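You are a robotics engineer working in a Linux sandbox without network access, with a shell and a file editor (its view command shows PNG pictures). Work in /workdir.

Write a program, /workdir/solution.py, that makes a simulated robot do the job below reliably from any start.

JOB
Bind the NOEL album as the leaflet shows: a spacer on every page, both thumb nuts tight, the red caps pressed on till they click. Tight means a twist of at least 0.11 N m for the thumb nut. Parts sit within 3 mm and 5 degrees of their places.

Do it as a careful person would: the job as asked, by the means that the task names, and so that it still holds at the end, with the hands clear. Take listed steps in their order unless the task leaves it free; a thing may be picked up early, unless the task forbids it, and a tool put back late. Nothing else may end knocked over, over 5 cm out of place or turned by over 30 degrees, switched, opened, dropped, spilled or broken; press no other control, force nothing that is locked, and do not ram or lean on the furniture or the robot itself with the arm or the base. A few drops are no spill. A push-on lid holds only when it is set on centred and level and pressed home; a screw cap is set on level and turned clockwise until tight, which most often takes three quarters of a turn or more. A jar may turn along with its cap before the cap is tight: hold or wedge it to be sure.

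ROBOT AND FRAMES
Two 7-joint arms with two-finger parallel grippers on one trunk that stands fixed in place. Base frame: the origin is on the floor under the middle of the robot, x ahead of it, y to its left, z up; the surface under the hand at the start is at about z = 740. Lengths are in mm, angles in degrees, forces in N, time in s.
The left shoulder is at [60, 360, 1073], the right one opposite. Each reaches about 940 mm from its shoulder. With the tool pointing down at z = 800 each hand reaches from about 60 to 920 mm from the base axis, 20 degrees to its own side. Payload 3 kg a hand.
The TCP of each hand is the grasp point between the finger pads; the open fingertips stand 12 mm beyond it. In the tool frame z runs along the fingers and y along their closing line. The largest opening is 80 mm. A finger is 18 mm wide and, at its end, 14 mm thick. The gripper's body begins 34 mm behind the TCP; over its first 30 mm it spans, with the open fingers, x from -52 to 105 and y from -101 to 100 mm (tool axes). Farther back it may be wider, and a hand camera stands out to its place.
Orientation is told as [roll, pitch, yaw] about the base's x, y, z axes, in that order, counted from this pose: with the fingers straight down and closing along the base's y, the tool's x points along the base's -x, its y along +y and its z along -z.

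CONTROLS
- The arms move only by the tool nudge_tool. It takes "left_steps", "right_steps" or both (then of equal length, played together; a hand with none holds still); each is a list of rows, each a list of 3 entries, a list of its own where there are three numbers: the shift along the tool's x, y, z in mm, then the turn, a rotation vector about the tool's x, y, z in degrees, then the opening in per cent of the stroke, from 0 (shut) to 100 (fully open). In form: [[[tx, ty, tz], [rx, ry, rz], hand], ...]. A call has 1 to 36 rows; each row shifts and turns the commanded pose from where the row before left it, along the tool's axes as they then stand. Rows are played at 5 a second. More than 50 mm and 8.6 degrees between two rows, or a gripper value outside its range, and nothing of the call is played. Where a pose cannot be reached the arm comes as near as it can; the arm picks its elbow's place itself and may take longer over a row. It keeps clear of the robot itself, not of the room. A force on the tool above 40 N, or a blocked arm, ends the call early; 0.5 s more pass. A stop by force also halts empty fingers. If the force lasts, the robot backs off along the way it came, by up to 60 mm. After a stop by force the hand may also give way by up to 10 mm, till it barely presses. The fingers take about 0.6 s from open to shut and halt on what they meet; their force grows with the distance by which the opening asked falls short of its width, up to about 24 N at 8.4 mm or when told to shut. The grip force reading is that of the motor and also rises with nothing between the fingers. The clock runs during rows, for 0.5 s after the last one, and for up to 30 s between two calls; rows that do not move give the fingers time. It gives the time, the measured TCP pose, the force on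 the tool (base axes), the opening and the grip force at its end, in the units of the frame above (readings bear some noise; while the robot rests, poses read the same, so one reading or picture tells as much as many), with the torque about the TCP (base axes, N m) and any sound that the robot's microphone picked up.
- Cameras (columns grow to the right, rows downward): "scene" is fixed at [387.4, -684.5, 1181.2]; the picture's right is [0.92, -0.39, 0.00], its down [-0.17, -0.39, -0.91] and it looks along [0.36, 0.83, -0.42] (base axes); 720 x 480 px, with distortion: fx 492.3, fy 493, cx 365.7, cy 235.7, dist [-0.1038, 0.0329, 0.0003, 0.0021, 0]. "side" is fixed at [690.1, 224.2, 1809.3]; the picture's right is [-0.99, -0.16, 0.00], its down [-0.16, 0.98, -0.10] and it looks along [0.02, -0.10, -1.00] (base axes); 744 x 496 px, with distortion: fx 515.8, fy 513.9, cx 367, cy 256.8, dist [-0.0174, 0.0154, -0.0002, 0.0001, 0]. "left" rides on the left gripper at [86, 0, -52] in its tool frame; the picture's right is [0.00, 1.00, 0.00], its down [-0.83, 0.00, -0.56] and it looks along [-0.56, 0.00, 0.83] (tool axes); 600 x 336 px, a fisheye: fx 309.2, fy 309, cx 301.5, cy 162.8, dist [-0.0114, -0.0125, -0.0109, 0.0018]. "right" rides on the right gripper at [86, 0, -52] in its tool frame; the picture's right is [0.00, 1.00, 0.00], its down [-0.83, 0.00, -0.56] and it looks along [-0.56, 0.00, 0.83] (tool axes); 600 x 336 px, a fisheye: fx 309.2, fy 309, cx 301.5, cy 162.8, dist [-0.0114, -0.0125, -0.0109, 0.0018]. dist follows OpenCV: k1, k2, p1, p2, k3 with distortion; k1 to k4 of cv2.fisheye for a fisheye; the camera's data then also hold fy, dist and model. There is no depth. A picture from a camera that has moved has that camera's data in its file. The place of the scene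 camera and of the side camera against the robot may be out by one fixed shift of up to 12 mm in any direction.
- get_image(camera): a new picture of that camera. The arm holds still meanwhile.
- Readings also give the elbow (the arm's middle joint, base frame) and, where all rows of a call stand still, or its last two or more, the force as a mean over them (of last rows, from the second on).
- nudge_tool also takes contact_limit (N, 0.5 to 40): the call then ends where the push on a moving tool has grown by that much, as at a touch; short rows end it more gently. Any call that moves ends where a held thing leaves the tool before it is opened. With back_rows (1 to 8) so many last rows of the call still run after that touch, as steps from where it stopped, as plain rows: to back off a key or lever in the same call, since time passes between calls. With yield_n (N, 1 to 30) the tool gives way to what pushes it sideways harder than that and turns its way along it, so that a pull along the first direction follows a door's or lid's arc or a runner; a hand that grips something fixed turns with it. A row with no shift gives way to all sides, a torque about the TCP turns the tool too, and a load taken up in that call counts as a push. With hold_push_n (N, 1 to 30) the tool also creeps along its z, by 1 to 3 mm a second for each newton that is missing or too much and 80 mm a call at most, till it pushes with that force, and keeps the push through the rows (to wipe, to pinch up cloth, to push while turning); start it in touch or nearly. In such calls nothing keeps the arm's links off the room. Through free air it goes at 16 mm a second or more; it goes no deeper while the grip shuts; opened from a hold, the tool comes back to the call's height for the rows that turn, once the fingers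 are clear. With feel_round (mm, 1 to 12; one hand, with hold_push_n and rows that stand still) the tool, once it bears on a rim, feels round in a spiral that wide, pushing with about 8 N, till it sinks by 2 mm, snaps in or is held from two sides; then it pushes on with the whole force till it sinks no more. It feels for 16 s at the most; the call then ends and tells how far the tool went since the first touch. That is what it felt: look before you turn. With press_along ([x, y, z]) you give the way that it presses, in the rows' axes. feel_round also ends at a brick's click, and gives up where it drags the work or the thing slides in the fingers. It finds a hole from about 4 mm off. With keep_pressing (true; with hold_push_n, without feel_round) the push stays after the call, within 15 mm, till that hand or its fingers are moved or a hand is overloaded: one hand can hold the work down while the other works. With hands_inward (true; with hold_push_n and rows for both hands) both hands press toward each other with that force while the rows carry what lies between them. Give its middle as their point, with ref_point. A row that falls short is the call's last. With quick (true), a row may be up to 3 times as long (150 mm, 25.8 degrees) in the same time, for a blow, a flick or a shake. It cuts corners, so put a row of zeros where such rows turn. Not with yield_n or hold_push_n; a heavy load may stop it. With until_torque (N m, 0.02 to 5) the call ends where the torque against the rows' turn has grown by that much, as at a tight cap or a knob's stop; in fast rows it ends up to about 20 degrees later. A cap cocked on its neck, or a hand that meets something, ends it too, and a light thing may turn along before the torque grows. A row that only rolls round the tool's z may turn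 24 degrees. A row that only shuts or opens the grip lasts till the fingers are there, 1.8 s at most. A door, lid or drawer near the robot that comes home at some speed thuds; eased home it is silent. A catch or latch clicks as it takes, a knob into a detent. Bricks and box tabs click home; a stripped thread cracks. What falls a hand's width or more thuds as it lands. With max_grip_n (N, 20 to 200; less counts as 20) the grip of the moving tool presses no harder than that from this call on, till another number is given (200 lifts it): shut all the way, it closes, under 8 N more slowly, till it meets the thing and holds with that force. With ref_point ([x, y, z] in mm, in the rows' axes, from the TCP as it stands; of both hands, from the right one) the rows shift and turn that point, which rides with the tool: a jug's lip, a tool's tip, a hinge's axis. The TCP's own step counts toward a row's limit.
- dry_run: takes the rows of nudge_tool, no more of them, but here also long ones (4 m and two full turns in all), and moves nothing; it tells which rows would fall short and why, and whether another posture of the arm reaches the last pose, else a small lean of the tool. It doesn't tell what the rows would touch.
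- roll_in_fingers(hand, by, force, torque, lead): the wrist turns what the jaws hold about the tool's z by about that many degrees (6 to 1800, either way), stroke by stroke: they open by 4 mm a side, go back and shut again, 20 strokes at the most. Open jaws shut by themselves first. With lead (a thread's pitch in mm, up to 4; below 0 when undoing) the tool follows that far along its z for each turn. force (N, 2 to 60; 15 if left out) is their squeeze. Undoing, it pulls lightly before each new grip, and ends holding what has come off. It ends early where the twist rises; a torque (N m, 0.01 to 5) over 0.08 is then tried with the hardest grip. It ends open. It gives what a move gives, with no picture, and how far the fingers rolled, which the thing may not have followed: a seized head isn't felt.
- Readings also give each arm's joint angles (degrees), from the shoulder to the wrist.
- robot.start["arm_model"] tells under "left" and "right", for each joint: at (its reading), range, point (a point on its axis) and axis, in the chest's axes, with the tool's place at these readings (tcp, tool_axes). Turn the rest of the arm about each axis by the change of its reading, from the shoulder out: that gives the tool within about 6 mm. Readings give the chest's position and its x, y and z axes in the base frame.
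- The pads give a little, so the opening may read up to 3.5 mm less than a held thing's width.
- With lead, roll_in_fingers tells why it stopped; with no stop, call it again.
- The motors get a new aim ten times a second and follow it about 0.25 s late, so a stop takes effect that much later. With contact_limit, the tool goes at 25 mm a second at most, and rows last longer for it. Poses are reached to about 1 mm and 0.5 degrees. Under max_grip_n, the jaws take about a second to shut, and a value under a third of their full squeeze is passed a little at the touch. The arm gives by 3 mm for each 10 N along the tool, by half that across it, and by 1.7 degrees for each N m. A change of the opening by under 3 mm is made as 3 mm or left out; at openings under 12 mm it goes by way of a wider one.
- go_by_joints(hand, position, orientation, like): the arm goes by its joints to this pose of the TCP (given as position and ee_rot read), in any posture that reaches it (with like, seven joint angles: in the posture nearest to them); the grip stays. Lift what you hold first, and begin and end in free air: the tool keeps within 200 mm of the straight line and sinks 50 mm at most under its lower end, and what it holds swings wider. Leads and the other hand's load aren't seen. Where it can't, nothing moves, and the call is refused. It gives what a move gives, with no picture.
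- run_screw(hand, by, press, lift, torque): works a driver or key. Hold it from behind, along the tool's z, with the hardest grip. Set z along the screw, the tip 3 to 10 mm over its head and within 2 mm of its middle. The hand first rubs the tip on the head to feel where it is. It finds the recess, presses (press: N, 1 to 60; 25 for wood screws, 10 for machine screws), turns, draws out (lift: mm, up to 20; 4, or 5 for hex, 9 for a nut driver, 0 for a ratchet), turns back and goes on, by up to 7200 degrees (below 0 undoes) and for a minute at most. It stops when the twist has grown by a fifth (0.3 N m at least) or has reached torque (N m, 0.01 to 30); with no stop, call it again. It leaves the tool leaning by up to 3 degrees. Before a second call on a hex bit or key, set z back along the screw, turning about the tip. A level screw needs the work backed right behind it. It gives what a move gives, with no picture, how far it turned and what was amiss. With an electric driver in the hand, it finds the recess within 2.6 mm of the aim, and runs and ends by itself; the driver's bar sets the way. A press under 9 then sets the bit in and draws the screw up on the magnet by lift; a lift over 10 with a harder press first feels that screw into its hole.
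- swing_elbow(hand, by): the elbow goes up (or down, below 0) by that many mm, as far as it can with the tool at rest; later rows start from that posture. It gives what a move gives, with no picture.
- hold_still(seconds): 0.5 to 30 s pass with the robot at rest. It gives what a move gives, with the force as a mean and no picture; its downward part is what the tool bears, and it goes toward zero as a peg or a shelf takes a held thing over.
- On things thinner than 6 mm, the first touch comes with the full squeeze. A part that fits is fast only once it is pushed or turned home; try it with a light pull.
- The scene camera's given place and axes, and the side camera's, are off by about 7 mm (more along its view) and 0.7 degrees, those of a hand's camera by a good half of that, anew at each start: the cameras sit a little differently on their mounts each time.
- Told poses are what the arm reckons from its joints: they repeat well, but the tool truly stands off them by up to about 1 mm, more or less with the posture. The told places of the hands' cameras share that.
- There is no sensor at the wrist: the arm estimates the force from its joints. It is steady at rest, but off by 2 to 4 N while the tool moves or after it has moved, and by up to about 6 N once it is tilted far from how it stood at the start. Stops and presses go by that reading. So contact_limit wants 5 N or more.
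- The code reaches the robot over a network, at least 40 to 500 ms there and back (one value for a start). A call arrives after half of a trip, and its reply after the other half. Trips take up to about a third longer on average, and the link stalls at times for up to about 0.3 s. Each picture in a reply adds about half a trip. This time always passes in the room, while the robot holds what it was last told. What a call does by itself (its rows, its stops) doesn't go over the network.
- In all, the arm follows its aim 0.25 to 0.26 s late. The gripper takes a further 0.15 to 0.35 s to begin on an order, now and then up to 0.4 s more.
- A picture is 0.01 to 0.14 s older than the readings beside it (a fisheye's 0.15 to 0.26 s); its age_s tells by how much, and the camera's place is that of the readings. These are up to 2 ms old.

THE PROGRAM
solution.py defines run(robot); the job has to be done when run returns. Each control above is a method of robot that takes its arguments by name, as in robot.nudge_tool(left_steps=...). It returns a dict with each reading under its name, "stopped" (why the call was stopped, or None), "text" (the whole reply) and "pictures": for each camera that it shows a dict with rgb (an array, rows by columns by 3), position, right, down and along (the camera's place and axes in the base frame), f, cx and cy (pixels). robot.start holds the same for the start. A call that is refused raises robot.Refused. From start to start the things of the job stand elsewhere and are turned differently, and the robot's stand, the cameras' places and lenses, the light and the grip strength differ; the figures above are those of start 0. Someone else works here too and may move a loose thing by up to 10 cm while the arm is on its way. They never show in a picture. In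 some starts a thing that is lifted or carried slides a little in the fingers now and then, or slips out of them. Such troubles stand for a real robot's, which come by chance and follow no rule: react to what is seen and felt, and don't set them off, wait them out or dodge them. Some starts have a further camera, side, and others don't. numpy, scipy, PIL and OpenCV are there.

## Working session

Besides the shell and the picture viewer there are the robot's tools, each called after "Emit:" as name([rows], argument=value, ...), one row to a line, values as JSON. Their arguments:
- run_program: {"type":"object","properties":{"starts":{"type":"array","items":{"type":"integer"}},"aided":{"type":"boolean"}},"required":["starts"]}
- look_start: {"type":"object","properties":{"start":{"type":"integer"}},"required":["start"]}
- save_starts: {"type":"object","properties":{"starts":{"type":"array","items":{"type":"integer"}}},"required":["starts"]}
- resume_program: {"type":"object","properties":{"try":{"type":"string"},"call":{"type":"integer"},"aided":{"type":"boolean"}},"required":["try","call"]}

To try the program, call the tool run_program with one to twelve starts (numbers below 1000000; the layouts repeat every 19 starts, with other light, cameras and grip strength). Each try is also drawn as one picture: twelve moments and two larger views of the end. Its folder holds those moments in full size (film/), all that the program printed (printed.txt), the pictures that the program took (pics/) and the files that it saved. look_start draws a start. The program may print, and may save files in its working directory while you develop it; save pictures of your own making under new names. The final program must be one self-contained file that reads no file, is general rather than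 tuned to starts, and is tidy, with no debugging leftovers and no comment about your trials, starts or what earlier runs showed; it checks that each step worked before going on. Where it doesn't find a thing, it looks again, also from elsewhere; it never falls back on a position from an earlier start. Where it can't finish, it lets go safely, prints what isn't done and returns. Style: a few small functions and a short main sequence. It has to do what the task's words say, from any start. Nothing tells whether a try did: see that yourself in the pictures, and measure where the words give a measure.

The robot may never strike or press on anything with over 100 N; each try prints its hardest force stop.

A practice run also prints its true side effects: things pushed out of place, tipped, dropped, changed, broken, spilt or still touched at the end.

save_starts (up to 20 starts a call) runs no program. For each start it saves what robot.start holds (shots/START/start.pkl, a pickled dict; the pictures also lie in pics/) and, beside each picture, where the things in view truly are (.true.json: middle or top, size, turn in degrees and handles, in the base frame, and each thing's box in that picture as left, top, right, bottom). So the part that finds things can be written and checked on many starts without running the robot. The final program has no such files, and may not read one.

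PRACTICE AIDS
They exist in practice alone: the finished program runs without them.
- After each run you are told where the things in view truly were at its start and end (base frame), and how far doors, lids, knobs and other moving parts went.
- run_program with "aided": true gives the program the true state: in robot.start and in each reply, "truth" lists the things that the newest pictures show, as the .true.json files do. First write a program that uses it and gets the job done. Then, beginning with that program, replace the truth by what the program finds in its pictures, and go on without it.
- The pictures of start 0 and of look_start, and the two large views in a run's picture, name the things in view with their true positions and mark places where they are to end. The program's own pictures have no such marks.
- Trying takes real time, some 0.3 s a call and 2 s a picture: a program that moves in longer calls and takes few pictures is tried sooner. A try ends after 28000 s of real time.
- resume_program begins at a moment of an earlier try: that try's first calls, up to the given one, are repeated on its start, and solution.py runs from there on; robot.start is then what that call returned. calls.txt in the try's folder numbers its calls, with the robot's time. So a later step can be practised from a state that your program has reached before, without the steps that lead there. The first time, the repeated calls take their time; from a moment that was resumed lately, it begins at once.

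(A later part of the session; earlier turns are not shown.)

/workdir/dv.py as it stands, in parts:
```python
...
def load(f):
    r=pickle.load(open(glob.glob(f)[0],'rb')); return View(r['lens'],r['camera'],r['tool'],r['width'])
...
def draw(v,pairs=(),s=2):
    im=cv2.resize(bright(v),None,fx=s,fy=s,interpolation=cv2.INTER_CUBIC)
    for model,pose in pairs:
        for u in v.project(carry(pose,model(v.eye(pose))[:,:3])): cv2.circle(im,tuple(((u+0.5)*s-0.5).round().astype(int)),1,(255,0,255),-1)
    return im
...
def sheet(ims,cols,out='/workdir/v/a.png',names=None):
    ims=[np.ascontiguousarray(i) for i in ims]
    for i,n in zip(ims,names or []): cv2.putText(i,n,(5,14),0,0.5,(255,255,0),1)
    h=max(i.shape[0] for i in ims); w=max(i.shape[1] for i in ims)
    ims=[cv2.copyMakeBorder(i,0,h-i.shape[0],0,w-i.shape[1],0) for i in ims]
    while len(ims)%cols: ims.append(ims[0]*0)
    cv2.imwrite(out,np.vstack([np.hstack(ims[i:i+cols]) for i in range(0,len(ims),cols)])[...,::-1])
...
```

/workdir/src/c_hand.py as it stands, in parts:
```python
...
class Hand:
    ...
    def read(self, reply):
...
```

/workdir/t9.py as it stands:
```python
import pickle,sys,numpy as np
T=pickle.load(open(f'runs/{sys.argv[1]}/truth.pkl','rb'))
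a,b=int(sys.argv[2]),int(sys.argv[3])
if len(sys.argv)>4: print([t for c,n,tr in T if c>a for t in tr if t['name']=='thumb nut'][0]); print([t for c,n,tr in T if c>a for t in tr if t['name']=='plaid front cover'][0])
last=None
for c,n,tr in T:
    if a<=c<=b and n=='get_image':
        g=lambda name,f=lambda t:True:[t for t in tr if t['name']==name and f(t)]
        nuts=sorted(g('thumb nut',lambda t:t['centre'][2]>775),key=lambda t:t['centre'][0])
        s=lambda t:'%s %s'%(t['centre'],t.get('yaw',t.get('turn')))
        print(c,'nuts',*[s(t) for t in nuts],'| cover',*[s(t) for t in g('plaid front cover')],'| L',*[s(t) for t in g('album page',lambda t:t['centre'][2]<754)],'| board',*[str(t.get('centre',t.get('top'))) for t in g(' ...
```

Emit:
run_program(starts=[20,22,23,25,26,27,28,29,31,33,34,36], aided=true)

```text
start 20: the program ran to its end; ended at 1213 s after 515 calls; force stops 0; side effects: none; picture: runs/020_start20/film.png
truly, at the start (base frame, mm): album page middle [840.0, 320.0, 756.0], turned -90.0 degrees; spacer strip middle [680.0, 125.0, 755.0], turned -90.0 degrees; album page middle [840.0, -240.0, 756.0], turned -90.0 degrees; spacer strip middle [680.0, 65.0, 755.0], turned -90.0 degrees; album page middle [750.0, 305.0, 756.0], turned -90.0 degrees; spacer strip middle [680.0, 5.0, 755.0], turned -90.0 degrees; album page middle [750.0, -225.0, 756.0], turned -90.0 degrees; spacer strip middle [680.0, -55.0, 755.0], turned -90.0 degrees; plaid front cover middle [655.0, 285.0, 758.0], turned -90.0 degrees; label plate middle [655.0, -170.0, 754.0], turned -90.0 degrees; thumb nut middle [687.0, -347.0, 752.0], turned 52.0 degrees; brad cap middle [593.0, -280.0, 744.0], turned 67.0 degrees; thumb nut middle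 [714.0, -90.0, 752.0], turned -164.0 degrees; brad cap middle [652.0, -369.0, 750.0], turned -147.0 degrees; project board middle [750.0, 35.0, 746.0], turned -90.0 degrees; album back cover middle [810.0, 35.0, 765.0], turned -90.0 degrees
truly, at the end (base frame, mm): album page middle [806.0, 37.0, 752.0], turned -89.0 degrees; spacer strip middle [805.0, 138.0, 753.0], turned -89.0 degrees; album page middle [806.0, 52.0, 759.0], turned -89.0 degrees; spacer strip middle [805.0, 139.0, 760.0], turned -89.0 degrees; album page middle [808.0, 69.0, 765.0], turned -89.0 degrees; spacer strip middle [806.0, 138.0, 766.0], turned -90.0 degrees; album page middle [806.0, 84.0, 771.0], turned -89.0 degrees; spacer strip middle [805.0, 138.0, 773.0], turned -90.0 degrees; plaid front cover middle [805.0, 100.0, 780.0], turned -90.0 degrees; label plate middle [805.0, 85.0, 779.0], turned -89.0 degrees; thumb nut middle [784.0, 138.0, 784.0], turned 152.0 degrees; brad cap middle [591.0, -280.0, 744.0], turned 67.0 degrees; thumb nut middle [826.0, 139.0, 784.0], turned -99.0 degrees; brad cap middle [650.0, -371.0, 750.0], turned -147.0 degrees; tea towel middle [922.0, -545.0, 761.0], its own corners [[1002.0, -654.0, 748.0], [925.0, -631.0, 748.0], [803.0, -464.0, 741.0], [987.0, -578.0, 773.0]], 20% lying open
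[476] Mishap: there is no way to take the cap
[480] Mishap: there is no way to take the cap
[484] Mishap: there is no way to take the cap
[488] Mishap: there is no way to take the cap
[492] Mishap: there is no way to take the cap
[496] Mishap: there is no way to take the cap
[500] Mishap: there is no way to take the cap
[504] Mishap: there is no way to take the cap
[508] Mishap: there is no way to take the cap
[512] Mishap: there is no way to take the cap
[515] Not done: cap, cap

start 22: the program ran to its end; ended at 414 s after 243 calls; force stops 0; side effects: none; picture: runs/020_start22/film.png
truly, at the start (base frame, mm): album page middle [840.0, 420.0, 756.0], turned -90.0 degrees; spacer strip middle [680.0, 225.0, 755.0], turned -90.0 degrees; album page middle [840.0, -140.0, 756.0], turned -90.0 degrees; spacer strip middle [680.0, 165.0, 755.0], turned -90.0 degrees; album page middle [750.0, 405.0, 756.0], turned -90.0 degrees; spacer strip middle [680.0, 105.0, 755.0], turned -90.0 degrees; album page middle [750.0, -125.0, 756.0], turned -90.0 degrees; spacer strip middle [680.0, 45.0, 755.0], turned -90.0 degrees; plaid front cover middle [655.0, 385.0, 758.0], turned -90.0 degrees; label plate middle [655.0, -70.0, 754.0], turned -90.0 degrees; thumb nut middle [779.0, -4.0, 752.0], turned -167.0 degrees; brad cap middle [702.0, -226.0, 750.0], turned 0.0 degrees; thumb nut middle [636.0, -299.0, 746.0], turned 19.0 degrees; brad cap middle [583.0, -303.0, 744.0], turned -29.0 degrees; project board middle [750.0, 135.0, 746.0], turned -90.0 degrees; album back cover middle [810.0, 135.0, 765.0], turned -90.0 degrees
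truly, at the end (base frame, mm): album page middle [811.0, 136.0, 752.0], turned -90.0 degrees; spacer strip middle [810.0, 238.0, 753.0], turned -90.0 degrees; album page middle [810.0, 153.0, 759.0], turned -90.0 degrees; spacer strip middle [810.0, 237.0, 760.0], turned -90.0 degrees; album page middle [810.0, 168.0, 765.0], turned -90.0 degrees; spacer strip middle [750.0, 165.0, 748.0], turned -89.0 degrees; album page middle [750.0, -125.0, 756.0], turned -90.0 degrees; spacer strip middle [680.0, 45.0, 755.0], turned -90.0 degrees; plaid front cover middle [655.0, 385.0, 758.0], turned -90.0 degrees; label plate middle [655.0, -70.0, 754.0], turned -90.0 degrees; thumb nut middle [631.0, -138.0, 752.0], turned -170.0 degrees; brad cap middle [626.0, -256.0, 750.0], turned 0.0 degrees; thumb nut middle [730.0, -326.0, 746.0], turned 1.0 degrees; brad cap middle [583.0, -303.0, 744.0], turned -29.0 degrees; project board middle [750.0, 135.0, 746.0], turned -90.0 degrees; tea towel middle [922.0, -445.0, 761.0], its own corners [[1002.0, -554.0, 748.0], [925.0, -531.0, 748.0], [803.0, -364.0, 741.0], [987.0, -478.0, 773.0]], 20% lying open
[52] Mishap: stopped in row 4 (left hand): the held thing left the tool; the commanded pose is now the measured one
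[175] Mishap: stopped in row 7 (left hand): the held thing left the tool; the commanded pose is now the measured one
[208] Mishap: there is no way to take the spacer
[212] Mishap: there is no way to take the spacer
[216] Mishap: there is no way to take the spacer
[220] Mishap: there is no way to take the spacer
[224] Mishap: there is no way to take the spacer
[228] Mishap: there is no way to take the spacer
[232] Mishap: there is no way to take the spacer
[236] Mishap: there is no way to take the spacer
[240] Mishap: there is no way to take the spacer
[243] Not done: spacer, page N, spacer, front cover, thumb nut, thumb nut, label, cap, cap

start 23: the program ran to its end; ended at 1446 s after 711 calls; force stops 0; side effects: none; picture: runs/020_start23/film.png
truly, at the start (base frame, mm): album page middle [840.0, 320.0, 756.0], turned -90.0 degrees; spacer strip middle [680.0, 125.0, 755.0], turned -90.0 degrees; album page middle [840.0, -240.0, 756.0], turned -90.0 degrees; spacer strip middle [680.0, 65.0, 755.0], turned -90.0 degrees; album page middle [750.0, 305.0, 756.0], turned -90.0 degrees; spacer strip middle [680.0, 5.0, 755.0], turned -90.0 degrees; album page middle [750.0, -225.0, 756.0], turned -90.0 degrees; spacer strip middle [680.0, -55.0, 755.0], turned -90.0 degrees; plaid front cover middle [655.0, 285.0, 758.0], turned -90.0 degrees; label plate middle [655.0, -170.0, 754.0], turned -90.0 degrees; thumb nut middle [575.0, -388.0, 746.0], turned -69.0 degrees; brad cap middle [755.0, -320.0, 750.0], turned 127.0 degrees; thumb nut middle [714.0, -345.0, 752.0], turned -120.0 degrees; brad cap middle [659.0, -340.0, 750.0], turned 124.0 degrees; project board middle [750.0, 35.0, 746.0], turned -90.0 degrees; album back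 cover middle [810.0, 35.0, 765.0], turned -90.0 degrees
truly, at the end (base frame, mm): album page middle [807.0, 30.0, 752.0], turned -90.0 degrees; spacer strip middle [807.0, 131.0, 753.0], turned -90.0 degrees; album page middle [808.0, 45.0, 759.0], turned -89.0 degrees; spacer strip middle [807.0, 131.0, 760.0], turned -90.0 degrees; album page middle [808.0, 61.0, 765.0], turned -90.0 degrees; spacer strip middle [808.0, 131.0, 766.0], turned -90.0 degrees; album page middle [808.0, 77.0, 772.0], turned -90.0 degrees; spacer strip middle [807.0, 132.0, 773.0], turned -90.0 degrees; plaid front cover middle [807.0, 94.0, 780.0], turned -90.0 degrees; label plate middle [808.0, 80.0, 779.0], turned -90.0 degrees; thumb nut middle [828.0, 132.0, 784.0], turned 152.0 degrees; brad cap middle [807.0, 100.0, 785.0], turned 53.0 degrees; thumb nut middle [786.0, 132.0, 784.0], turned 43.0 degrees; brad cap middle [807.0, 58.0, 785.0], turned 54.0 degrees; tea towel middle [922.0, -545.0, 761.0], its own corners [[1003.0, -654.0, 748.0], [925.0, -631.0, 748.0], [803.0, -463.0, 741.0], [987.0, -578.0, 773.0]], 20% lying open
[615] Mishap: the cap does not click home
[711] The album is bound.

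start 25: the program ran to its end; ended at 1090 s after 564 calls; force stops 0; side effects: none; picture: runs/020_start25/film.png
truly, at the start (base frame, mm): album page middle [840.0, 320.0, 756.0], turned -90.0 degrees; spacer strip middle [680.0, 125.0, 755.0], turned -90.0 degrees; album page middle [840.0, -240.0, 756.0], turned -90.0 degrees; spacer strip middle [680.0, 65.0, 755.0], turned -90.0 degrees; album page middle [750.0, 305.0, 756.0], turned -90.0 degrees; spacer strip middle [680.0, 5.0, 755.0], turned -90.0 degrees; album page middle [750.0, -225.0, 756.0], turned -90.0 degrees; spacer strip middle [680.0, -55.0, 755.0], turned -90.0 degrees; plaid front cover middle [655.0, 285.0, 758.0], turned -90.0 degrees; label plate middle [655.0, -170.0, 754.0], turned -90.0 degrees; thumb nut middle [576.0, -358.0, 746.0], turned 123.0 degrees; brad cap middle [745.0, -79.0, 750.0], turned -11.0 degrees; thumb nut middle [728.0, -413.0, 746.0], turned 103.0 degrees; brad cap middle [759.0, -124.0, 750.0], turned -3.0 degrees; project board middle [750.0, 35.0, 746.0], turned -90.0 degrees; album back cover middle [810.0, 35.0, 765.0], turned -90.0 degrees
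truly, at the end (base frame, mm): album page middle [808.0, 32.0, 752.0], turned -90.0 degrees; spacer strip middle [807.0, 134.0, 753.0], turned -90.0 degrees; album page middle [808.0, 47.0, 759.0], turned -90.0 degrees; spacer strip middle [807.0, 133.0, 760.0], turned -90.0 degrees; album page middle [807.0, 64.0, 765.0], turned -90.0 degrees; spacer strip middle [807.0, 133.0, 766.0], turned -90.0 degrees; album page middle [806.0, 79.0, 771.0], turned -91.0 degrees; spacer strip middle [807.0, 133.0, 773.0], turned -91.0 degrees; plaid front cover middle [806.0, 95.0, 780.0], turned -91.0 degrees; label plate middle [806.0, 80.0, 779.0], turned -91.0 degrees; thumb nut middle [786.0, 133.0, 784.0], turned -126.0 degrees; brad cap middle [805.0, 59.0, 785.0], turned -76.0 degrees; thumb nut middle [828.0, 133.0, 784.0], turned -157.0 degrees; brad cap middle [806.0, 101.0, 785.0], turned -79.0 degrees; tea towel middle [922.0, -545.0, 761.0], its own corners [[1002.0, -654.0, 748.0], [925.0, -631.0, 748.0], [803.0, -464.0, 741.0], [987.0, -578.0, 773.0]], 20% lying open
[564] The album is bound.

start 26: the program ran to its end; ended at 1109 s after 587 calls; force stops 0; side effects: none; picture: runs/020_start26/film.png
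truly, at the start (base frame, mm): album page middle [840.0, 320.0, 756.0], turned -90.0 degrees; spacer strip middle [680.0, 125.0, 755.0], turned -90.0 degrees; album page middle [840.0, -240.0, 756.0], turned -90.0 degrees; spacer strip middle [680.0, 65.0, 755.0], turned -90.0 degrees; album page middle [750.0, 305.0, 756.0], turned -90.0 degrees; spacer strip middle [680.0, 5.0, 755.0], turned -90.0 degrees; album page middle [750.0, -225.0, 756.0], turned -90.0 degrees; spacer strip middle [680.0, -55.0, 755.0], turned -90.0 degrees; plaid front cover middle [655.0, 285.0, 758.0], turned -90.0 degrees; label plate middle [655.0, -170.0, 754.0], turned -90.0 degrees; thumb nut middle [667.0, -357.0, 752.0], turned 90.0 degrees; brad cap middle [578.0, -343.0, 744.0], turned 25.0 degrees; thumb nut middle [586.0, -381.0, 746.0], turned -43.0 degrees; brad cap middle [750.0, -376.0, 750.0], turned 145.0 degrees; project board middle [750.0, 35.0, 746.0], turned -90.0 degrees
truly, at the end (base frame, mm): album page middle [807.0, 30.0, 752.0], turned -89.0 degrees; spacer strip middle [805.0, 132.0, 753.0], turned -89.0 degrees; album page middle [806.0, 46.0, 759.0], turned -89.0 degrees; spacer strip middle [805.0, 132.0, 760.0], turned -89.0 degrees; album page middle [805.0, 62.0, 765.0], turned -90.0 degrees; spacer strip middle [805.0, 132.0, 766.0], turned -89.0 degrees; album page middle [806.0, 78.0, 771.0], turned -89.0 degrees; spacer strip middle [805.0, 132.0, 773.0], turned -89.0 degrees; plaid front cover middle [806.0, 94.0, 780.0], turned -89.0 degrees; label plate middle [805.0, 78.0, 779.0], turned -89.0 degrees; thumb nut middle [785.0, 132.0, 784.0], turned -145.0 degrees; brad cap middle [806.0, 58.0, 785.0], turned -56.0 degrees; thumb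 nut middle [827.0, 132.0, 784.0], turned 177.0 degrees; brad cap middle [806.0, 100.0, 785.0], turned 85.0 degrees; tea towel middle [922.0, -545.0, 761.0], its own corners [[1002.0, -654.0, 748.0], [925.0, -631.0, 748.0], [803.0, -464.0, 741.0], [987.0, -578.0, 773.0]], 20% lying open
[587] The album is bound.

start 27: the program ran to its end; ended at 1193 s after 591 calls; force stops 0; side effects: none; picture: runs/020_start27/film.png
truly, at the start (base frame, mm): album page middle [840.0, 320.0, 756.0], turned -90.0 degrees; spacer strip middle [680.0, 125.0, 755.0], turned -90.0 degrees; album page middle [840.0, -240.0, 756.0], turned -90.0 degrees; spacer strip middle [680.0, 65.0, 755.0], turned -90.0 degrees; album page middle [750.0, 305.0, 756.0], turned -90.0 degrees; spacer strip middle [680.0, 5.0, 755.0], turned -90.0 degrees; album page middle [750.0, -225.0, 756.0], turned -90.0 degrees; spacer strip middle [680.0, -55.0, 755.0], turned -90.0 degrees; plaid front cover middle [655.0, 285.0, 758.0], turned -90.0 degrees; label plate middle [655.0, -170.0, 754.0], turned -90.0 degrees; thumb nut middle [773.0, -411.0, 746.0], turned 135.0 degrees; brad cap middle [667.0, -299.0, 750.0], turned -1.0 degrees; thumb nut middle [657.0, -355.0, 752.0], turned -87.0 degrees; brad cap middle [723.0, -99.0, 750.0], turned 109.0 degrees; project board middle [750.0, 35.0, 746.0], turned -90.0 degrees
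truly, at the end (base frame, mm): album page middle [1005.0, 184.0, 749.0], turned -6.0 degrees; spacer strip middle [903.0, 194.0, 753.0], turned -6.0 degrees; album page middle [988.0, 184.0, 756.0], turned -6.0 degrees; spacer strip middle [903.0, 193.0, 760.0], turned -6.0 degrees; album page middle [972.0, 186.0, 763.0], turned -6.0 degrees; spacer strip middle [903.0, 194.0, 766.0], turned -6.0 degrees; album page middle [957.0, 188.0, 770.0], turned -6.0 degrees; spacer strip middle [903.0, 193.0, 773.0], turned -6.0 degrees; plaid front cover middle [942.0, 190.0, 779.0], turned -5.0 degrees; label plate middle [656.0, -166.0, 754.0], turned -90.0 degrees; thumb nut middle [773.0, -411.0, 746.0], turned 135.0 degrees; brad cap middle [629.0, -337.0, 750.0], turned -10.0 degrees; thumb nut middle [902.0, 173.0, 786.0], turned 4.0 degrees; brad cap middle [724.0, -95.0, 750.0], turned 109.0 degrees; album back cover middle [1007.0, 183.0, 762.0], turned -6.0 degrees; project board middle [752.0, 39.0, 746.0], turned -90.0 degrees
[104] Mishap: stopped in row 9 (left hand): the held thing left the tool; the commanded pose is now the measured one
[268] Mishap: the spacer did not go onto its pins
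[322] Mishap: the spacer does not lie in its seat
[425] Mishap: the thumb nut is not on its pin
[440] Mishap: the thumb nut sits badly in the fingers
[459] Mishap: the thumb nut sits badly in the fingers
[476] Mishap: the thumb nut sits badly in the fingers
[493] Mishap: the thumb nut sits badly in the fingers
[510] Mishap: the album is not where it was
[527] Mishap: the album is not where it was
[548] Mishap: the thumb nut sits badly in the fingers
[550] Mishap: stopped in row 11 (left hand): the held thing left the tool; the commanded pose is now the measured one
[589] Mishap: the left hand fell short of its goal
[591] Not done: thumb nut, thumb nut, label, cap, cap

start 28: the program ran to its end; ended at 1202 s after 599 calls; force stops 0; side effects: none; picture: runs/020_start28/film.png
truly, at the start (base frame, mm): album page middle [840.0, 320.0, 756.0], turned -90.0 degrees; spacer strip middle [680.0, 125.0, 755.0], turned -90.0 degrees; album page middle [840.0, -240.0, 756.0], turned -90.0 degrees; spacer strip middle [680.0, 65.0, 755.0], turned -90.0 degrees; album page middle [750.0, 305.0, 756.0], turned -90.0 degrees; spacer strip middle [680.0, 5.0, 755.0], turned -90.0 degrees; album page middle [750.0, -225.0, 756.0], turned -90.0 degrees; spacer strip middle [680.0, -55.0, 755.0], turned -90.0 degrees; plaid front cover middle [655.0, 285.0, 758.0], turned -90.0 degrees; label plate middle [655.0, -170.0, 754.0], turned -90.0 degrees; thumb nut middle [742.0, -59.0, 752.0], turned -151.0 degrees; brad cap middle [728.0, -105.0, 750.0], turned -135.0 degrees; thumb nut middle [615.0, -291.0, 752.0], turned 131.0 degrees; brad cap middle [650.0, -357.0, 750.0], turned 134.0 degrees; project board middle [750.0, 35.0, 746.0], turned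 -90.0 degrees; album back cover middle [810.0, 35.0, 765.0], turned -90.0 degrees
truly, at the end (base frame, mm): album page middle [804.0, 36.0, 752.0], turned -89.0 degrees; spacer strip middle [802.0, 138.0, 753.0], turned -89.0 degrees; album page middle [803.0, 52.0, 759.0], turned -89.0 degrees; spacer strip middle [801.0, 138.0, 760.0], turned -89.0 degrees; album page middle [802.0, 68.0, 765.0], turned -90.0 degrees; spacer strip middle [802.0, 138.0, 766.0], turned -90.0 degrees; album page middle [801.0, 84.0, 771.0], turned -91.0 degrees; spacer strip middle [802.0, 138.0, 773.0], turned -90.0 degrees; plaid front cover middle [799.0, 100.0, 780.0], turned -92.0 degrees; label plate middle [799.0, 84.0, 779.0], turned -92.0 degrees; thumb nut middle [781.0, 138.0, 784.0], turned 72.0 degrees; brad cap middle [800.0, 106.0, 785.0], turned 170.0 degrees; thumb nut middle [823.0, 138.0, 784.0], turned 7.0 degrees; brad cap middle [798.0, 64.0, 785.0], turned 72.0 degrees; tea towel middle [922.0, -545.0, 761.0], its own corners [[1003.0, -654.0, 748.0], [925.0, -631.0, 748.0], [803.0, -463.0, 741.0], [987.0, -578.0, 773.0]], 20% lying open
[599] The album is bound.

start 29: the program ran to its end; ended at 726 s after 381 calls; force stops 0; side effects: none; picture: runs/020_start29/film.png
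truly, at the start (base frame, mm): album page middle [840.0, 420.0, 756.0], turned -90.0 degrees; spacer strip middle [680.0, 225.0, 755.0], turned -90.0 degrees; album page middle [840.0, -140.0, 756.0], turned -90.0 degrees; spacer strip middle [680.0, 165.0, 755.0], turned -90.0 degrees; album page middle [750.0, 405.0, 756.0], turned -90.0 degrees; spacer strip middle [680.0, 105.0, 755.0], turned -90.0 degrees; album page middle [750.0, -125.0, 756.0], turned -90.0 degrees; spacer strip middle [680.0, 45.0, 755.0], turned -90.0 degrees; plaid front cover middle [655.0, 385.0, 758.0], turned -90.0 degrees; label plate middle [655.0, -70.0, 754.0], turned -90.0 degrees; thumb nut middle [574.0, -241.0, 746.0], turned -126.0 degrees; brad cap middle [731.0, 70.0, 750.0], turned 154.0 degrees; thumb nut middle [776.0, -313.0, 746.0], turned 72.0 degrees; brad cap middle [610.0, -189.0, 750.0], turned -41.0 degrees; project board middle [750.0, 135.0, 746.0], turned -90.0 degrees; album back cover middle [810.0, 135.0, 765.0], turned -90.0 degrees
truly, at the end (base frame, mm): album page middle [769.0, 145.0, 754.0], turned -113.0 degrees; spacer strip middle [810.0, 238.0, 755.0], turned -113.0 degrees; album page middle [775.0, 159.0, 760.0], turned -113.0 degrees; spacer strip middle [809.0, 238.0, 762.0], turned -113.0 degrees; album page middle [781.0, 174.0, 767.0], turned -114.0 degrees; spacer strip middle [810.0, 238.0, 768.0], turned -114.0 degrees; album page middle [788.0, 189.0, 773.0], turned -114.0 degrees; spacer strip middle [810.0, 237.0, 775.0], turned -113.0 degrees; plaid front cover middle [795.0, 203.0, 782.0], turned -114.0 degrees; label plate middle [656.0, -63.0, 754.0], turned -90.0 degrees; thumb nut middle [574.0, -241.0, 746.0], turned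 -126.0 degrees; brad cap middle [702.0, 90.0, 750.0], turned 147.0 degrees; thumb nut middle [791.0, 246.0, 787.0], turned 66.0 degrees; brad cap middle [611.0, -182.0, 750.0], turned -40.0 degrees; project board middle [750.0, 143.0, 746.0], turned -90.0 degrees; album back cover middle [768.0, 142.0, 767.0], turned -113.0 degrees
[323] Mishap: the album is not where it was
[330] Mishap: the album is not where it was
[336] Mishap: the album is not where it was
[342] Mishap: the album is not where it was
[348] Mishap: the album is not where it was
[354] Mishap: the album is not where it was
[360] Mishap: the album is not where it was
[366] Mishap: the album is not where it was
[372] Mishap: the album is not where it was
[378] Mishap: the album is not where it was
[381] Not done: thumb nut, thumb nut, label, cap, cap

start 31: the program ran to its end; ended at 1387 s after 683 calls; force stops 0; side effects: none; picture: runs/020_start31/film.png
truly, at the start (base frame, mm): album page middle [840.0, 320.0, 756.0], turned -90.0 degrees; spacer strip middle [680.0, 125.0, 755.0], turned -90.0 degrees; album page middle [840.0, -240.0, 756.0], turned -90.0 degrees; spacer strip middle [680.0, 65.0, 755.0], turned -90.0 degrees; album page middle [750.0, 305.0, 756.0], turned -90.0 degrees; spacer strip middle [680.0, 5.0, 755.0], turned -90.0 degrees; album page middle [750.0, -225.0, 756.0], turned -90.0 degrees; spacer strip middle [680.0, -55.0, 755.0], turned -90.0 degrees; plaid front cover middle [655.0, 285.0, 758.0], turned -90.0 degrees; label plate middle [655.0, -170.0, 754.0], turned -90.0 degrees; thumb nut middle [643.0, -308.0, 752.0], turned -13.0 degrees; brad cap middle [817.0, -112.0, 750.0], turned 63.0 degrees; thumb nut middle [733.0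, -56.0, 752.0], turned -172.0 degrees; brad cap middle [574.0, -392.0, 744.0], turned 54.0 degrees; project board middle [750.0, 35.0, 746.0], turned -90.0 degrees; album back cover middle [810.0, 35.0, 765.0], turned -90.0 degrees
truly, at the end (base frame, mm): album page middle [822.0, 35.0, 752.0], turned -90.0 degrees; spacer strip middle [823.0, 137.0, 753.0], turned -90.0 degrees; album page middle [822.0, 51.0, 759.0], turned -90.0 degrees; spacer strip middle [823.0, 137.0, 760.0], turned -90.0 degrees; album page middle [824.0, 67.0, 765.0], turned -90.0 degrees; spacer strip middle [823.0, 137.0, 766.0], turned -90.0 degrees; album page middle [824.0, 83.0, 772.0], turned -90.0 degrees; spacer strip middle [823.0, 136.0, 773.0], turned -91.0 degrees; plaid front cover middle [823.0, 98.0, 780.0], turned -92.0 degrees; label plate middle [662.0, -169.0, 754.0], turned -91.0 degrees; thumb nut middle [844.0, 136.0, 784.0], turned -161.0 degrees; brad cap middle [638.0, 4.0, 750.0], turned 62.0 degrees; thumb nut middle [802.0, 137.0, 784.0], turned 57.0 degrees; brad cap middle [574.0, -392.0, 744.0], turned 54.0 degrees; tea towel middle [922.0, -545.0, 761.0], its own corners [[1003.0, -654.0, 748.0], [925.0, -631.0, 748.0], [803.0, -463.0, 741.0], [987.0, -578.0, 773.0]], 20% lying open
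[227] Mishap: the spacer does not lie in its seat
[280] Mishap: the spacer does not lie in its seat
[588] Mishap: the thumb nut is not on its pin
[648] Mishap: there is no way to take the thumb nut
[652] Mishap: there is no way to take the thumb nut
[656] Mishap: there is no way to take the thumb nut
[660] Mishap: there is no way to take the thumb nut
[664] Mishap: there is no way to take the thumb nut
[668] Mishap: there is no way to take the thumb nut
[672] Mishap: there is no way to take the thumb nut
[676] Mishap: there is no way to take the thumb nut
[680] Mishap: there is no way to take the thumb nut
[683] Not done: thumb nut, label, cap, cap

start 33: the program ran to its end; ended at 1092 s after 559 calls; force stops 0; side effects: none; picture: runs/020_start33/film.png
truly, at the start (base frame, mm): album page middle [840.0, 370.0, 756.0], turned -90.0 degrees; spacer strip middle [680.0, 175.0, 755.0], turned -90.0 degrees; album page middle [840.0, -190.0, 756.0], turned -90.0 degrees; spacer strip middle [680.0, 115.0, 755.0], turned -90.0 degrees; album page middle [750.0, 355.0, 756.0], turned -90.0 degrees; spacer strip middle [680.0, 55.0, 755.0], turned -90.0 degrees; album page middle [750.0, -175.0, 756.0], turned -90.0 degrees; spacer strip middle [680.0, -5.0, 755.0], turned -90.0 degrees; plaid front cover middle [655.0, 335.0, 758.0], turned -90.0 degrees; label plate middle [655.0, -120.0, 754.0], turned -90.0 degrees; thumb nut middle [784.0, -320.0, 752.0], turned 72.0 degrees; brad cap middle [580.0, -280.0, 744.0], turned -135.0 degrees; thumb nut middle [775.0, -67.0, 752.0], turned 103.0 degrees; brad cap middle [733.0, -285.0, 750.0], turned -155.0 degrees; project board middle [750.0, 85.0, 746.0], turned -90.0 degrees; tea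 towel middle [922.0, -495.0, 761.0], its own corners [[1003.0, -604.0, 748.0], [925.0, -581.0, 748.0], [803.0, -413.0, 741.0], [987.0, -528.0, 773.0]], 20% lying open
truly, at the end (base frame, mm): album page middle [807.0, 88.0, 752.0], turned -90.0 degrees; spacer strip middle [807.0, 190.0, 753.0], turned -90.0 degrees; album page middle [807.0, 104.0, 759.0], turned -90.0 degrees; spacer strip middle [808.0, 190.0, 760.0], turned -90.0 degrees; album page middle [807.0, 120.0, 765.0], turned -90.0 degrees; spacer strip middle [807.0, 190.0, 766.0], turned -90.0 degrees; album page middle [806.0, 136.0, 771.0], turned -90.0 degrees; spacer strip middle [807.0, 190.0, 773.0], turned -90.0 degrees; plaid front cover middle [806.0, 151.0, 780.0], turned -91.0 degrees; label plate middle [805.0, 137.0, 779.0], turned -91.0 degrees; thumb nut middle [828.0, 190.0, 784.0], turned -55.0 degrees; brad cap middle [805.0, 115.0, 785.0], turned 164.0 degrees; thumb nut middle [786.0, 189.0, 784.0], turned 15.0 degrees; brad cap middle [806.0, 157.0, 785.0], turned 133.0 degrees; tea towel middle [922.0, -495.0, 761.0], its own corners [[1003.0, -604.0, 748.0], [925.0, -581.0, 748.0], [803.0, -413.0, 741.0], [987.0, -528.0, 773.0]], 20% lying open; project board middle [748.0, 85.0, 746.0], turned -90.0 degrees
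[559] The album is bound.

start 34: the program ran to its end; ended at 1219 s after 579 calls; force stops 0; side effects: none; picture: runs/020_start34/film.png
truly, at the start (base frame, mm): album page middle [840.0, 320.0, 756.0], turned -90.0 degrees; spacer strip middle [680.0, 125.0, 755.0], turned -90.0 degrees; album page middle [840.0, -240.0, 756.0], turned -90.0 degrees; spacer strip middle [680.0, 65.0, 755.0], turned -90.0 degrees; album page middle [750.0, 305.0, 756.0], turned -90.0 degrees; spacer strip middle [680.0, 5.0, 755.0], turned -90.0 degrees; album page middle [750.0, -225.0, 756.0], turned -90.0 degrees; spacer strip middle [680.0, -55.0, 755.0], turned -90.0 degrees; plaid front cover middle [655.0, 285.0, 758.0], turned -90.0 degrees; label plate middle [655.0, -170.0, 754.0], turned -90.0 degrees; thumb nut middle [754.0, -364.0, 752.0], turned -85.0 degrees; brad cap middle [756.0, -78.0, 750.0], turned -9.0 degrees; thumb nut middle [674.0, -374.0, 752.0], turned 63.0 degrees; brad cap middle [694.0, -114.0, 750.0], turned -59.0 degrees; project board middle [750.0, 35.0, 746.0], turned -90.0 degrees
truly, at the end (base frame, mm): album page middle [804.0, 41.0, 752.0], turned -90.0 degrees; spacer strip middle [803.0, 143.0, 753.0], turned -90.0 degrees; album page middle [803.0, 57.0, 759.0], turned -90.0 degrees; spacer strip middle [803.0, 143.0, 760.0], turned -90.0 degrees; album page middle [803.0, 73.0, 765.0], turned -90.0 degrees; spacer strip middle [803.0, 143.0, 766.0], turned -90.0 degrees; album page middle [802.0, 89.0, 771.0], turned -90.0 degrees; spacer strip middle [803.0, 143.0, 773.0], turned -90.0 degrees; plaid front cover middle [801.0, 105.0, 780.0], turned -91.0 degrees; label plate middle [801.0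, 91.0, 779.0], turned -91.0 degrees; thumb nut middle [782.0, 143.0, 784.0], turned 155.0 degrees; brad cap middle [801.0, 111.0, 785.0], turned -81.0 degrees; thumb nut middle [824.0, 144.0, 784.0], turned 48.0 degrees; brad cap middle [801.0, 69.0, 785.0], turned -131.0 degrees; tea towel middle [922.0, -545.0, 761.0], its own corners [[1003.0, -654.0, 748.0], [925.0, -631.0, 748.0], [803.0, -463.0, 741.0], [987.0, -578.0, 773.0]], 20% lying open
[579] The album is bound.

start 36: the program ran to its end; ended at 1127 s after 624 calls; force stops 0; side effects: none; picture: runs/020_start36/film.png
truly, at the start (base frame, mm): album page middle [840.0, 320.0, 756.0], turned -90.0 degrees; spacer strip middle [680.0, 125.0, 755.0], turned -90.0 degrees; album page middle [840.0, -240.0, 756.0], turned -90.0 degrees; spacer strip middle [680.0, 65.0, 755.0], turned -90.0 degrees; album page middle [750.0, 305.0, 756.0], turned -90.0 degrees; spacer strip middle [680.0, 5.0, 755.0], turned -90.0 degrees; album page middle [750.0, -225.0, 756.0], turned -90.0 degrees; spacer strip middle [680.0, -55.0, 755.0], turned -90.0 degrees; plaid front cover middle [655.0, 285.0, 758.0], turned -90.0 degrees; label plate middle [655.0, -170.0, 754.0], turned -90.0 degrees; thumb nut middle [762.0, -354.0, 752.0], turned -162.0 degrees; brad cap middle [742.0, -72.0, 750.0], turned 96.0 degrees; thumb nut middle [703.0, -104.0, 752.0], turned 84.0 degrees; brad cap middle [717.0, -412.0, 744.0], turned 83.0 degrees; project board middle [750.0, 35.0, 746.0], turned -90.0 degrees; album back cover middle [810.0, 35.0, 765.0], turned -90.0 degrees
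truly, at the end (base frame, mm): album page middle [808.0, 34.0, 752.0], turned -90.0 degrees; spacer strip middle [807.0, 136.0, 753.0], turned -89.0 degrees; album page middle [809.0, 51.0, 759.0], turned -89.0 degrees; spacer strip middle [808.0, 137.0, 760.0], turned -89.0 degrees; album page middle [808.0, 67.0, 765.0], turned -90.0 degrees; spacer strip middle [807.0, 137.0, 766.0], turned -90.0 degrees; album page middle [807.0, 83.0, 771.0], turned -90.0 degrees; spacer strip middle [807.0, 136.0, 773.0], turned -90.0 degrees; plaid front cover middle [806.0, 98.0, 780.0], turned -91.0 degrees; label plate middle [806.0, 84.0, 779.0], turned -90.0 degrees; thumb nut middle [786.0, 136.0, 784.0], turned -61.0 degrees; brad cap middle [806.0, 62.0, 785.0], turned 31.0 degrees; thumb nut middle [828.0, 136.0, 784.0], turned 153.0 degrees; brad cap middle [806.0, 104.0, 785.0], turned 7.0 degrees; tea towel middle [922.0, -545.0, 761.0], its own corners [[1003.0, -654.0, 748.0], [925.0, -631.0, 748.0], [803.0, -463.0, 741.0], [987.0, -578.0, 773.0]], 20% lying open
[145] Mishap: the spacer does not lie in its seat
[624] The album is bound.
```

```bash
cd /workdir; L() { awk -v a=$2 -v b=$3 '{n=substr($1,2)+0; if (n>=a && n<=b) print}' runs/$1/log.txt | cut -c1-130; }; L 020_start29 270 331; python3 t9.py 020_start29 270 331 | sed -e 's/\.0//g' | cut -c1-150
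```

```text
[270]   #79 measure_held_knob [ 0.09 -0.   -0.   -0.    0.    0.  ] 0.73
[271]   stop stopped in row 8 (left hand): the force on the tool changed by as much as was asked; the commanded pose now li
[271]   set_on [-0.59 -0.31  4.55]
[273]   screw 270 1.2 stall None F [ 2.1 -0.3  4.2]
[277]   #80 trace [-1.   -0.11  0.   -1.7 ] 0.75
[277]   #80 gauge [-0.06  0.47  1.52 -0.01 -0.    0.  ] 0.76
[277]   gauge 4.02
[281]   screw 270 1.2 stall None F [ 1.9 -2.1  2.3]
[285]   #81 trace [ 0.22 -1.    0.    0.3 ] 0.74
[285]   #81 gauge [ 0.01  0.39  0.95 -0.01 -0.   -0.  ] 0.74
[285]   gauge 3.45
[288]   screw 270 0.0 stall None F [0.8 0.9 1.9]
[292]   #82 trace [-0.8   0.82  0.   -1.7 ] 0.74
[292]   #82 gauge [-0.    0.53  0.38 -0.01 -0.    0.  ] 0.71
[292]   gauge 2.88
[295]   screw 270 0.0 stall None F [ 0.4 -4.3  1.2]
[299]   #83 trace [-1.08 -1.5   0.    0.7 ] 0.73
[299]   #83 gauge [-0.01  0.4  -0.6  -0.01 -0.   -0.  ] 0.69
[299]   gauge 1.9
[304]   screw 270 0.0 stall None F [ 0.4 -0.7  0.4]
[308]   #84 trace [-0.65  0.8   0.   -2.7 ] 0.73
[308]   #84 gauge [-0.01  0.43 -1.41 -0.01 -0.   -0.  ] 0.67
[308]   gauge 1.09
[312]   screw 270 0.0 stall None F [-3.1 -2.8  3.9]
[316]   #85 trace [-2.47  1.47  0.   -2.  ] 0.7
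[316]   #85 gauge [ 0.06 -0.25 -0.09 -0.    0.   -0.  ] 0.67
[316]   gauge 2.41
[319]   screw 270 0.0 stall None F [-3.3  0.   2.7]
[323]   #86 trace [-6.97  2.43  0.   -3.6 ] 0.09
[323]   #86 trace [-0.76 -5.43  0.   -4.5 ] 0.13
[323] Mishap: the album is not where it was
[323] recover left 
[328]   #87 follow_board [-7.02  0.97 -0.28  0.01 -0.05  0.32] 0.96
[328]   follow_board [751.43 142.33 746.     0.     0.   -89.65]
[328] screw thumb nut left t=614.7 real=1008
[330]   #88 trace [ 2.57 -5.64  0.   -3.6 ] 0.1
[330]   #88 trace [  7.85 -10.15   0.    -8.1 ] 0.16
[330] Mishap: the album is not where it was
[330] recover left 
270 nuts [789, 240, 792] 163 | cover [810, 201, 780] -89 | L [810, 136, 752] -90 | board [750, 135, 746]
277 nuts [789, 240, 788] -111 | cover [809, 202, 780] -91 | L [810, 138, 752] -90 | board [750, 135, 746]
285 nuts [788, 240, 787] -21 | cover [808, 202, 780] -91 | L [809, 138, 752] -90 | board [750, 135, 746]
292 nuts [789, 241, 787] 69 | cover [807, 202, 781] -93 | L | board [750, 135, 746]
299 nuts [788, 242, 786] 157 | cover [807, 203, 781] -92 | L | board [749, 136, 746]
308 nuts [788, 243, 786] -113 | cover [806, 204, 781] -95 | L | board [749, 137, 746]
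316 nuts [789, 245, 787] -27 | cover [806, 206, 782] -96 | L | board [748, 140, 746]
323 nuts [791, 246, 787] 66 | cover [795, 203, 782] -114 | L | board [750, 143, 746]
328 nuts [791, 246, 787] 66 | cover [795, 203, 782] -114 | L | board
330 nuts [791, 246, 787] 66 | cover [795, 203, 782] -114 | L | board [750, 143, 746]
```

```bash
cd /workdir && L() { awk -v a=$2 -v b=$3 '{n=substr($1,2)+0; if (n>=a && n<=b) print}' runs/$1/log.txt | cut -c1-130; }; L 020_start27 375 441; python3 t9.py 020_start27 375 441 | sed -e 's/\.0//g' | cut -c1-150
```

```text
[375]   #109 measure_held_knob [ 0.23  0.17  0.    0.   -0.   -0.  ] 0.83
[381]   #110 knob thumb nut [633.65  -5.98 746.35  -0.    -0.     0.15] was [631.42  -5.57 746.  ]
[381] pick thumb nut left 
[385]   #111 measure_held_knob [-0.77  0.97 -0.    0.   -0.01 -0.  ] 0.89
[388]   #112 measure_held_knob [ 0.16 -0.31 -0.   -0.    0.    0.  ] 0.75
[388]   #112 trace [-0.6  -0.55  0.    0.  ] 0.74
[390]   #113 measure_held_knob [ 0.07  0.18 -0.    0.    0.    0.  ] 0.73
[391]   stop stopped in row 6 (left hand): the force on the tool changed by as much as was asked; the commanded pose now li
[391]   set_on [-0.37 -0.05  5.65]
[393]   screw 270 1.2 stall None F [-1.9  2.2  1.6]
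[397]   #114 trace [-0.69  0.91  0.    2.  ] 0.72
[397]   #114 gauge [-0.18 -0.78  2.2   0.01 -0.    0.  ] 0.69
[397]   gauge 4.7
[401]   screw 270 1.2 stall None F [-1.9  0.9  0.7]
[405]   #115 trace [ 0.01  0.33  0.   -0.  ] 0.71
[405]   #115 gauge [-0.09 -0.74  1.72  0.01  0.   -0.  ] 0.67
[405]   gauge 4.22
[411]   screw 270 1.2 stall None F [ 0.9  0.7 -0.1]
[415]   #116 trace [ 0.36  0.61  0.   -0.  ] 0.72
[415]   #116 gauge [-0.11 -0.72  0.97  0.01 -0.    0.  ] 0.4
[415]   gauge 3.47
[418]   screw 270 0.0 stall None F [ 1.3  1.2 -1.1]
[422]   #117 trace [ 0.62  0.48  0.   -0.3 ] 0.72
[422]   #117 gauge [-0.06 -0.37  0.32  0.01 -0.   -0.  ] 0.32
[424]   #118 trace [-0.31 -0.06  0.    0.  ] 0.76
[424]   #118 gauge [-0.05 -0.21  0.56  0.   -0.    0.  ] 0.34
[425] Mishap: the thumb nut is not on its pin
[425] recover left 
[430]   #119 follow_board [ 0.47  2.08 -0.4   0.01 -0.03 -0.11] 0.94
[430]   follow_board [753.46  39.09 746.     0.     0.   -90.05]
[430] screw thumb nut left t=810.4 real=1387
[432]   #120 knob thumb nut [792.21 145.38 783.52  -0.    -0.   -88.77] was [795.75 141.01 781.12]
[432] pick thumb nut left 
[437]   #121 measure_held_knob [-2.43  0.64 -0.   -0.    0.    0.  ] 0.52
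[440]   #122 measure_held_knob [3.88 0.15 0.   0.   0.   0.  ] 0.4
[440] Mishap: the thumb nut sits badly in the fingers
[440] recover left 
[441] put left 
375 nuts | cover [811, 104, 780] -90 | L [810, 41, 752] -90 | board [750, 39, 746]
381 nuts | cover [811, 104, 780] -90 | L [810, 41, 752] -90 | board [750, 39, 746]
385 nuts | cover [811, 104, 780] -90 | L [810, 41, 752] -90 | board [750, 39, 746]
388 nuts [793, 164, 800] -5 | cover [811, 104, 780] -90 | L [810, 41, 752] -90 | board [750, 39, 746]
390 nuts [790, 143, 791] -5 | cover [811, 104, 780] -90 | L [810, 41, 752] -90 | board [750, 39, 746]
397 nuts [790, 143, 788] 85 | cover [812, 105, 780] -88 | L [810, 41, 752] -91 | board [750, 39, 746]
405 nuts [790, 143, 787] 175 | cover [813, 104, 780] -88 | L [811, 40, 752] -91 | board [750, 39, 746]
415 nuts [791, 142, 787] -95 | cover [814, 104, 780] -88 | L [811, 40, 752] -91 | board [751, 39, 746]
422 nuts [791, 142, 786] -3 | cover [814, 104, 780] -88 | L [811, 40, 752] -91 | board [752, 39, 746]
424 nuts [791, 142, 786] -3 | cover [814, 104, 780] -88 | L [811, 40, 752] -91 | board [752, 39, 746]
430 nuts [791, 142, 786] -3 | cover [814, 104, 780] -88 | L [811, 40, 752] -91 | board [752, 39, 746]
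432 nuts [791, 142, 786] -3 | cover [814, 104, 780] -88 | L [811, 40, 752] -91 | board [752, 39, 746]
437 nuts [792, 142, 786] -4 | cover [814, 104, 780] -88 | L [812, 40, 752] -91 | board [752, 39, 746]
440 nuts [795, 168, 798] 162 | cover [839, 163, 790] -33 | L | board [752, 39, 746]
```

```bash
cd /workdir && python3 - <<'E'
exec(open('dv.py').read().split("if __name__")[0])
fs=[glob.glob(f'runs/020_start29/{n:03d}_*.pkl')[0] for n in (81,82,84,85)]+[glob.glob(f'runs/020_start27/{n:03d}_*.pkl')[0] for n in (115,117)]
sheet([draw(load(f),(),0.9) for f in fs],3,names=[f.split('/')[-1][:-4] for f in fs])
E
L() { awk -v a=$2 -v b=$3 '{n=substr($1,2)+0; if (n>=a && n<=b) print}' runs/$1/log.txt | cut -c1-130; }; L 020_start31 555 650 | grep -v "^.*stop"; python3 t9.py 020_start31 340 650 | sed -e 's/\.0//g' | cut -c1-150 | awk 'NR%3==0'
```

```text
[557]   screw 150.0 0.0 stall None F [-1.6  3.5  0.8]
[560]   #131 trace [-0.11  0.09  0.    0.  ] 0.7
[560]   #131 gauge [-0.16 -0.26 -2.13  0.01 -0.   -0.  ] 0.43
[560]   gauge 0.37
[566]   screw 150.0 0.0 stall None F [-3.2  0.1  2.4]
[569]   #132 trace [-0.75  1.21  0.    0.  ] 0.69
[569]   #132 gauge [-0.15 -0.25 -2.19  0.01 -0.    0.  ] 0.44
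[569]   gauge 0.31
[573]   screw 150.0 0.0 stall None F [-2.8  1.8  2.4]
[576]   #133 trace [ 0.15  0.47  0.   -0.3 ] 0.7
[576]   #133 gauge [-0.08 -0.15 -2.28  0.   -0.   -0.  ] 0.4
[578]   #134 trace [-0.07 -0.26  0.    0.3 ] 0.73
[578]   #134 gauge [-0.28 -0.5  -2.29  0.01 -0.01  0.  ] 0.46
[578]   gauge 0.21
[582]   screw 150.0 0.0 stall None F [-1.4  1.1  1.4]
[585]   #135 trace [ 1.75  0.49  0.   -0.3 ] 0.7
[585]   #135 gauge [-0.08 -0.14 -2.25  0.01 -0.    0.  ] 0.39
[587]   #136 trace [-0.41 -0.04  0.   -0.  ] 0.73
[587]   #136 gauge [-0.1  -0.16 -2.39  0.   -0.   -0.  ] 0.36
[588] Mishap: the thumb nut is not on its pin
[588] recover left 
[593]   #137 follow_board [-0.71  4.65 -0.46  0.01 -0.02 -0.38] 0.92
[593]   follow_board [759.07  34.61 746.     0.     0.   -91.13]
[593] screw thumb nut left t=1179.0 real=2123
[595]   #138 knob thumb nut None was [850.45 134.96 778.24]
[601]   #141 knob thumb nut [839.92 138.57 783.7   -0.     0.01   0.  ] was [844.29 135.32 784.28]
[601]   located thumb nut [839.92 138.57 783.7   -0.     0.01   0.  ] near [850.45 134.96 778.24]
[603]   #142 knob thumb nut None was [839.92 138.57 783.7 ]
[609]   #145 knob thumb nut None was [787.06 139.68 746.  ]
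[611]   #146 knob thumb nut [839.77 138.7  783.87   0.     0.     0.  ] was [844.07 135.62 784.28]
[611]   located thumb nut [839.77 138.7  783.87   0.     0.     0.  ] near [839.92 138.57 783.7 ]
[613]   #147 knob thumb nut None was [839.77 138.7  783.87]
[619]   #150 knob thumb nut [839.55 138.51 783.76  -0.     0.01   0.  ] was [843.54 135.79 784.28]
[619]   located thumb nut [839.55 138.51 783.76  -0.     0.01   0.  ] near [839.77 138.7  783.87]
[621]   #151 knob thumb nut None was [839.55 138.51 783.76]
[627]   #154 knob thumb nut [839.75 138.65 783.63   0.     0.01   0.  ] was [843.85 135.89 784.28]
[627]   located thumb nut [839.75 138.65 783.63   0.     0.01   0.  ] near [839.55 138.51 783.76]
[629]   #155 knob thumb nut None was [839.75 138.65 783.63]
[635]   #158 knob thumb nut [826.4  124.24 786.58 -61.9   65.34  43.45] was [844.2  135.31 784.28]
[635]   located thumb nut [826.4  124.24 786.58 -61.9   65.34  43.45] near [839.75 138.65 783.63]
[638]   #159 knob cap [ 825.55 -111.77  745.43   -0.      0.     -1.12] was [ 824.51 -113.24  745.9 ]
[638] pick cap right 
[642]   #160 measure_held_knob [ 0.65 -0.12 -0.   -0.    0.   -0.  ] 0.76
[643] put right 
[645]   #161 measure_held_knob [ 0.2   0.09 -0.   -0.01  0.    0.  ] 0.67
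[648] Mishap: there is no way to take the thumb nut
[648] recover right 
368 nuts [793, 137, 786] -83 | cover [815, 99, 780] -89 | L [813, 35, 752] -91 | board [753, 34, 746]
398 nuts [794, 139, 784] -169 | cover [817, 100, 780] -89 | L [814, 36, 752] -90 | board [754, 34, 746]
418 nuts [796, 138, 784] 57 | cover [817, 98, 780] -91 | L [816, 35, 752] -91 | board [755, 34, 746]
437 nuts [796, 137, 784] 58 | cover [818, 98, 780] -91 | L [817, 35, 752] -90 | board [756, 34, 746]
450 nuts [796, 137, 784] 58 | cover [818, 98, 780] -91 | L [817, 35, 752] -90 | board [756, 34, 746]
461 nuts [796, 138, 784] 58 [838, 137, 788] -98 | cover [818, 99, 780] -90 | L [817, 35, 752] -90 | board [756, 34, 746]
475 nuts [796, 138, 784] 58 [838, 138, 788] 112 | cover [818, 99, 780] -90 | L [817, 36, 752] -90 | board [756, 34, 746]
497 nuts [796, 138, 784] 58 [838, 138, 787] 164 | cover [818, 99, 780] -90 | L [817, 36, 752] -90 | board [756, 34, 746]
518 nuts [798, 138, 784] 57 [840, 137, 786] 75 | cover [819, 99, 780] -91 | L [818, 36, 752] -90 | board [757, 34, 746]
539 nuts [799, 138, 784] 58 [841, 138, 785] -11 | cover [821, 99, 780] -91 | L [820, 35, 752] -90 | board [758, 34, 746]
560 nuts [800, 138, 784] 57 [842, 137, 784] -98 | cover [821, 99, 780] -91 | L [820, 35, 752] -90 | board [759, 34, 746]
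578 nuts [801, 139, 784] 57 [843, 138, 784] -160 | cover [822, 100, 780] -92 | L [821, 36, 752] -90 | board [760, 34, 746]
593 nuts [802, 137, 784] 57 [844, 136, 784] -161 | cover [823, 98, 780] -92 | L [822, 35, 752] -90 | board [760, 34, 746]
599 nuts [802, 137, 784] 57 [844, 136, 784] -161 | cover [823, 98, 780] -92 | L [822, 35, 752] -90 | board [760, 34, 746]
605 nuts [802, 137, 784] 57 [844, 136, 784] -161 | cover [823, 98, 780] -92 | L [822, 35, 752] -90 | board [760, 34, 746]
611 nuts [802, 137, 784] 57 [844, 136, 784] -161 | cover [823, 98, 780] -92 | L [822, 35, 752] -90 | board [760, 34, 746]
617 nuts [802, 137, 784] 57 [844, 136, 784] -161 | cover [823, 98, 780] -92 | L [822, 35, 752] -90 | board [760, 34, 746]
623 nuts [802, 137, 784] 57 [844, 136, 784] -161 | cover [823, 98, 780] -92 | L [822, 35, 752] -90 | board [760, 34, 746]
629 nuts [802, 137, 784] 57 [844, 136, 784] -161 | cover [823, 98, 780] -92 | L [822, 35, 752] -90 | board [760, 34, 746]
635 nuts [802, 137, 784] 57 [844, 136, 784] -161 | cover [823, 98, 780] -92 | L [822, 35, 752] -90 | board [760, 34, 746]
645 nuts [802, 137, 784] 57 [844, 136, 784] -161 | cover [823, 98, 780] -92 | L [822, 35, 752] -90 | board [760, 34, 746]
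```

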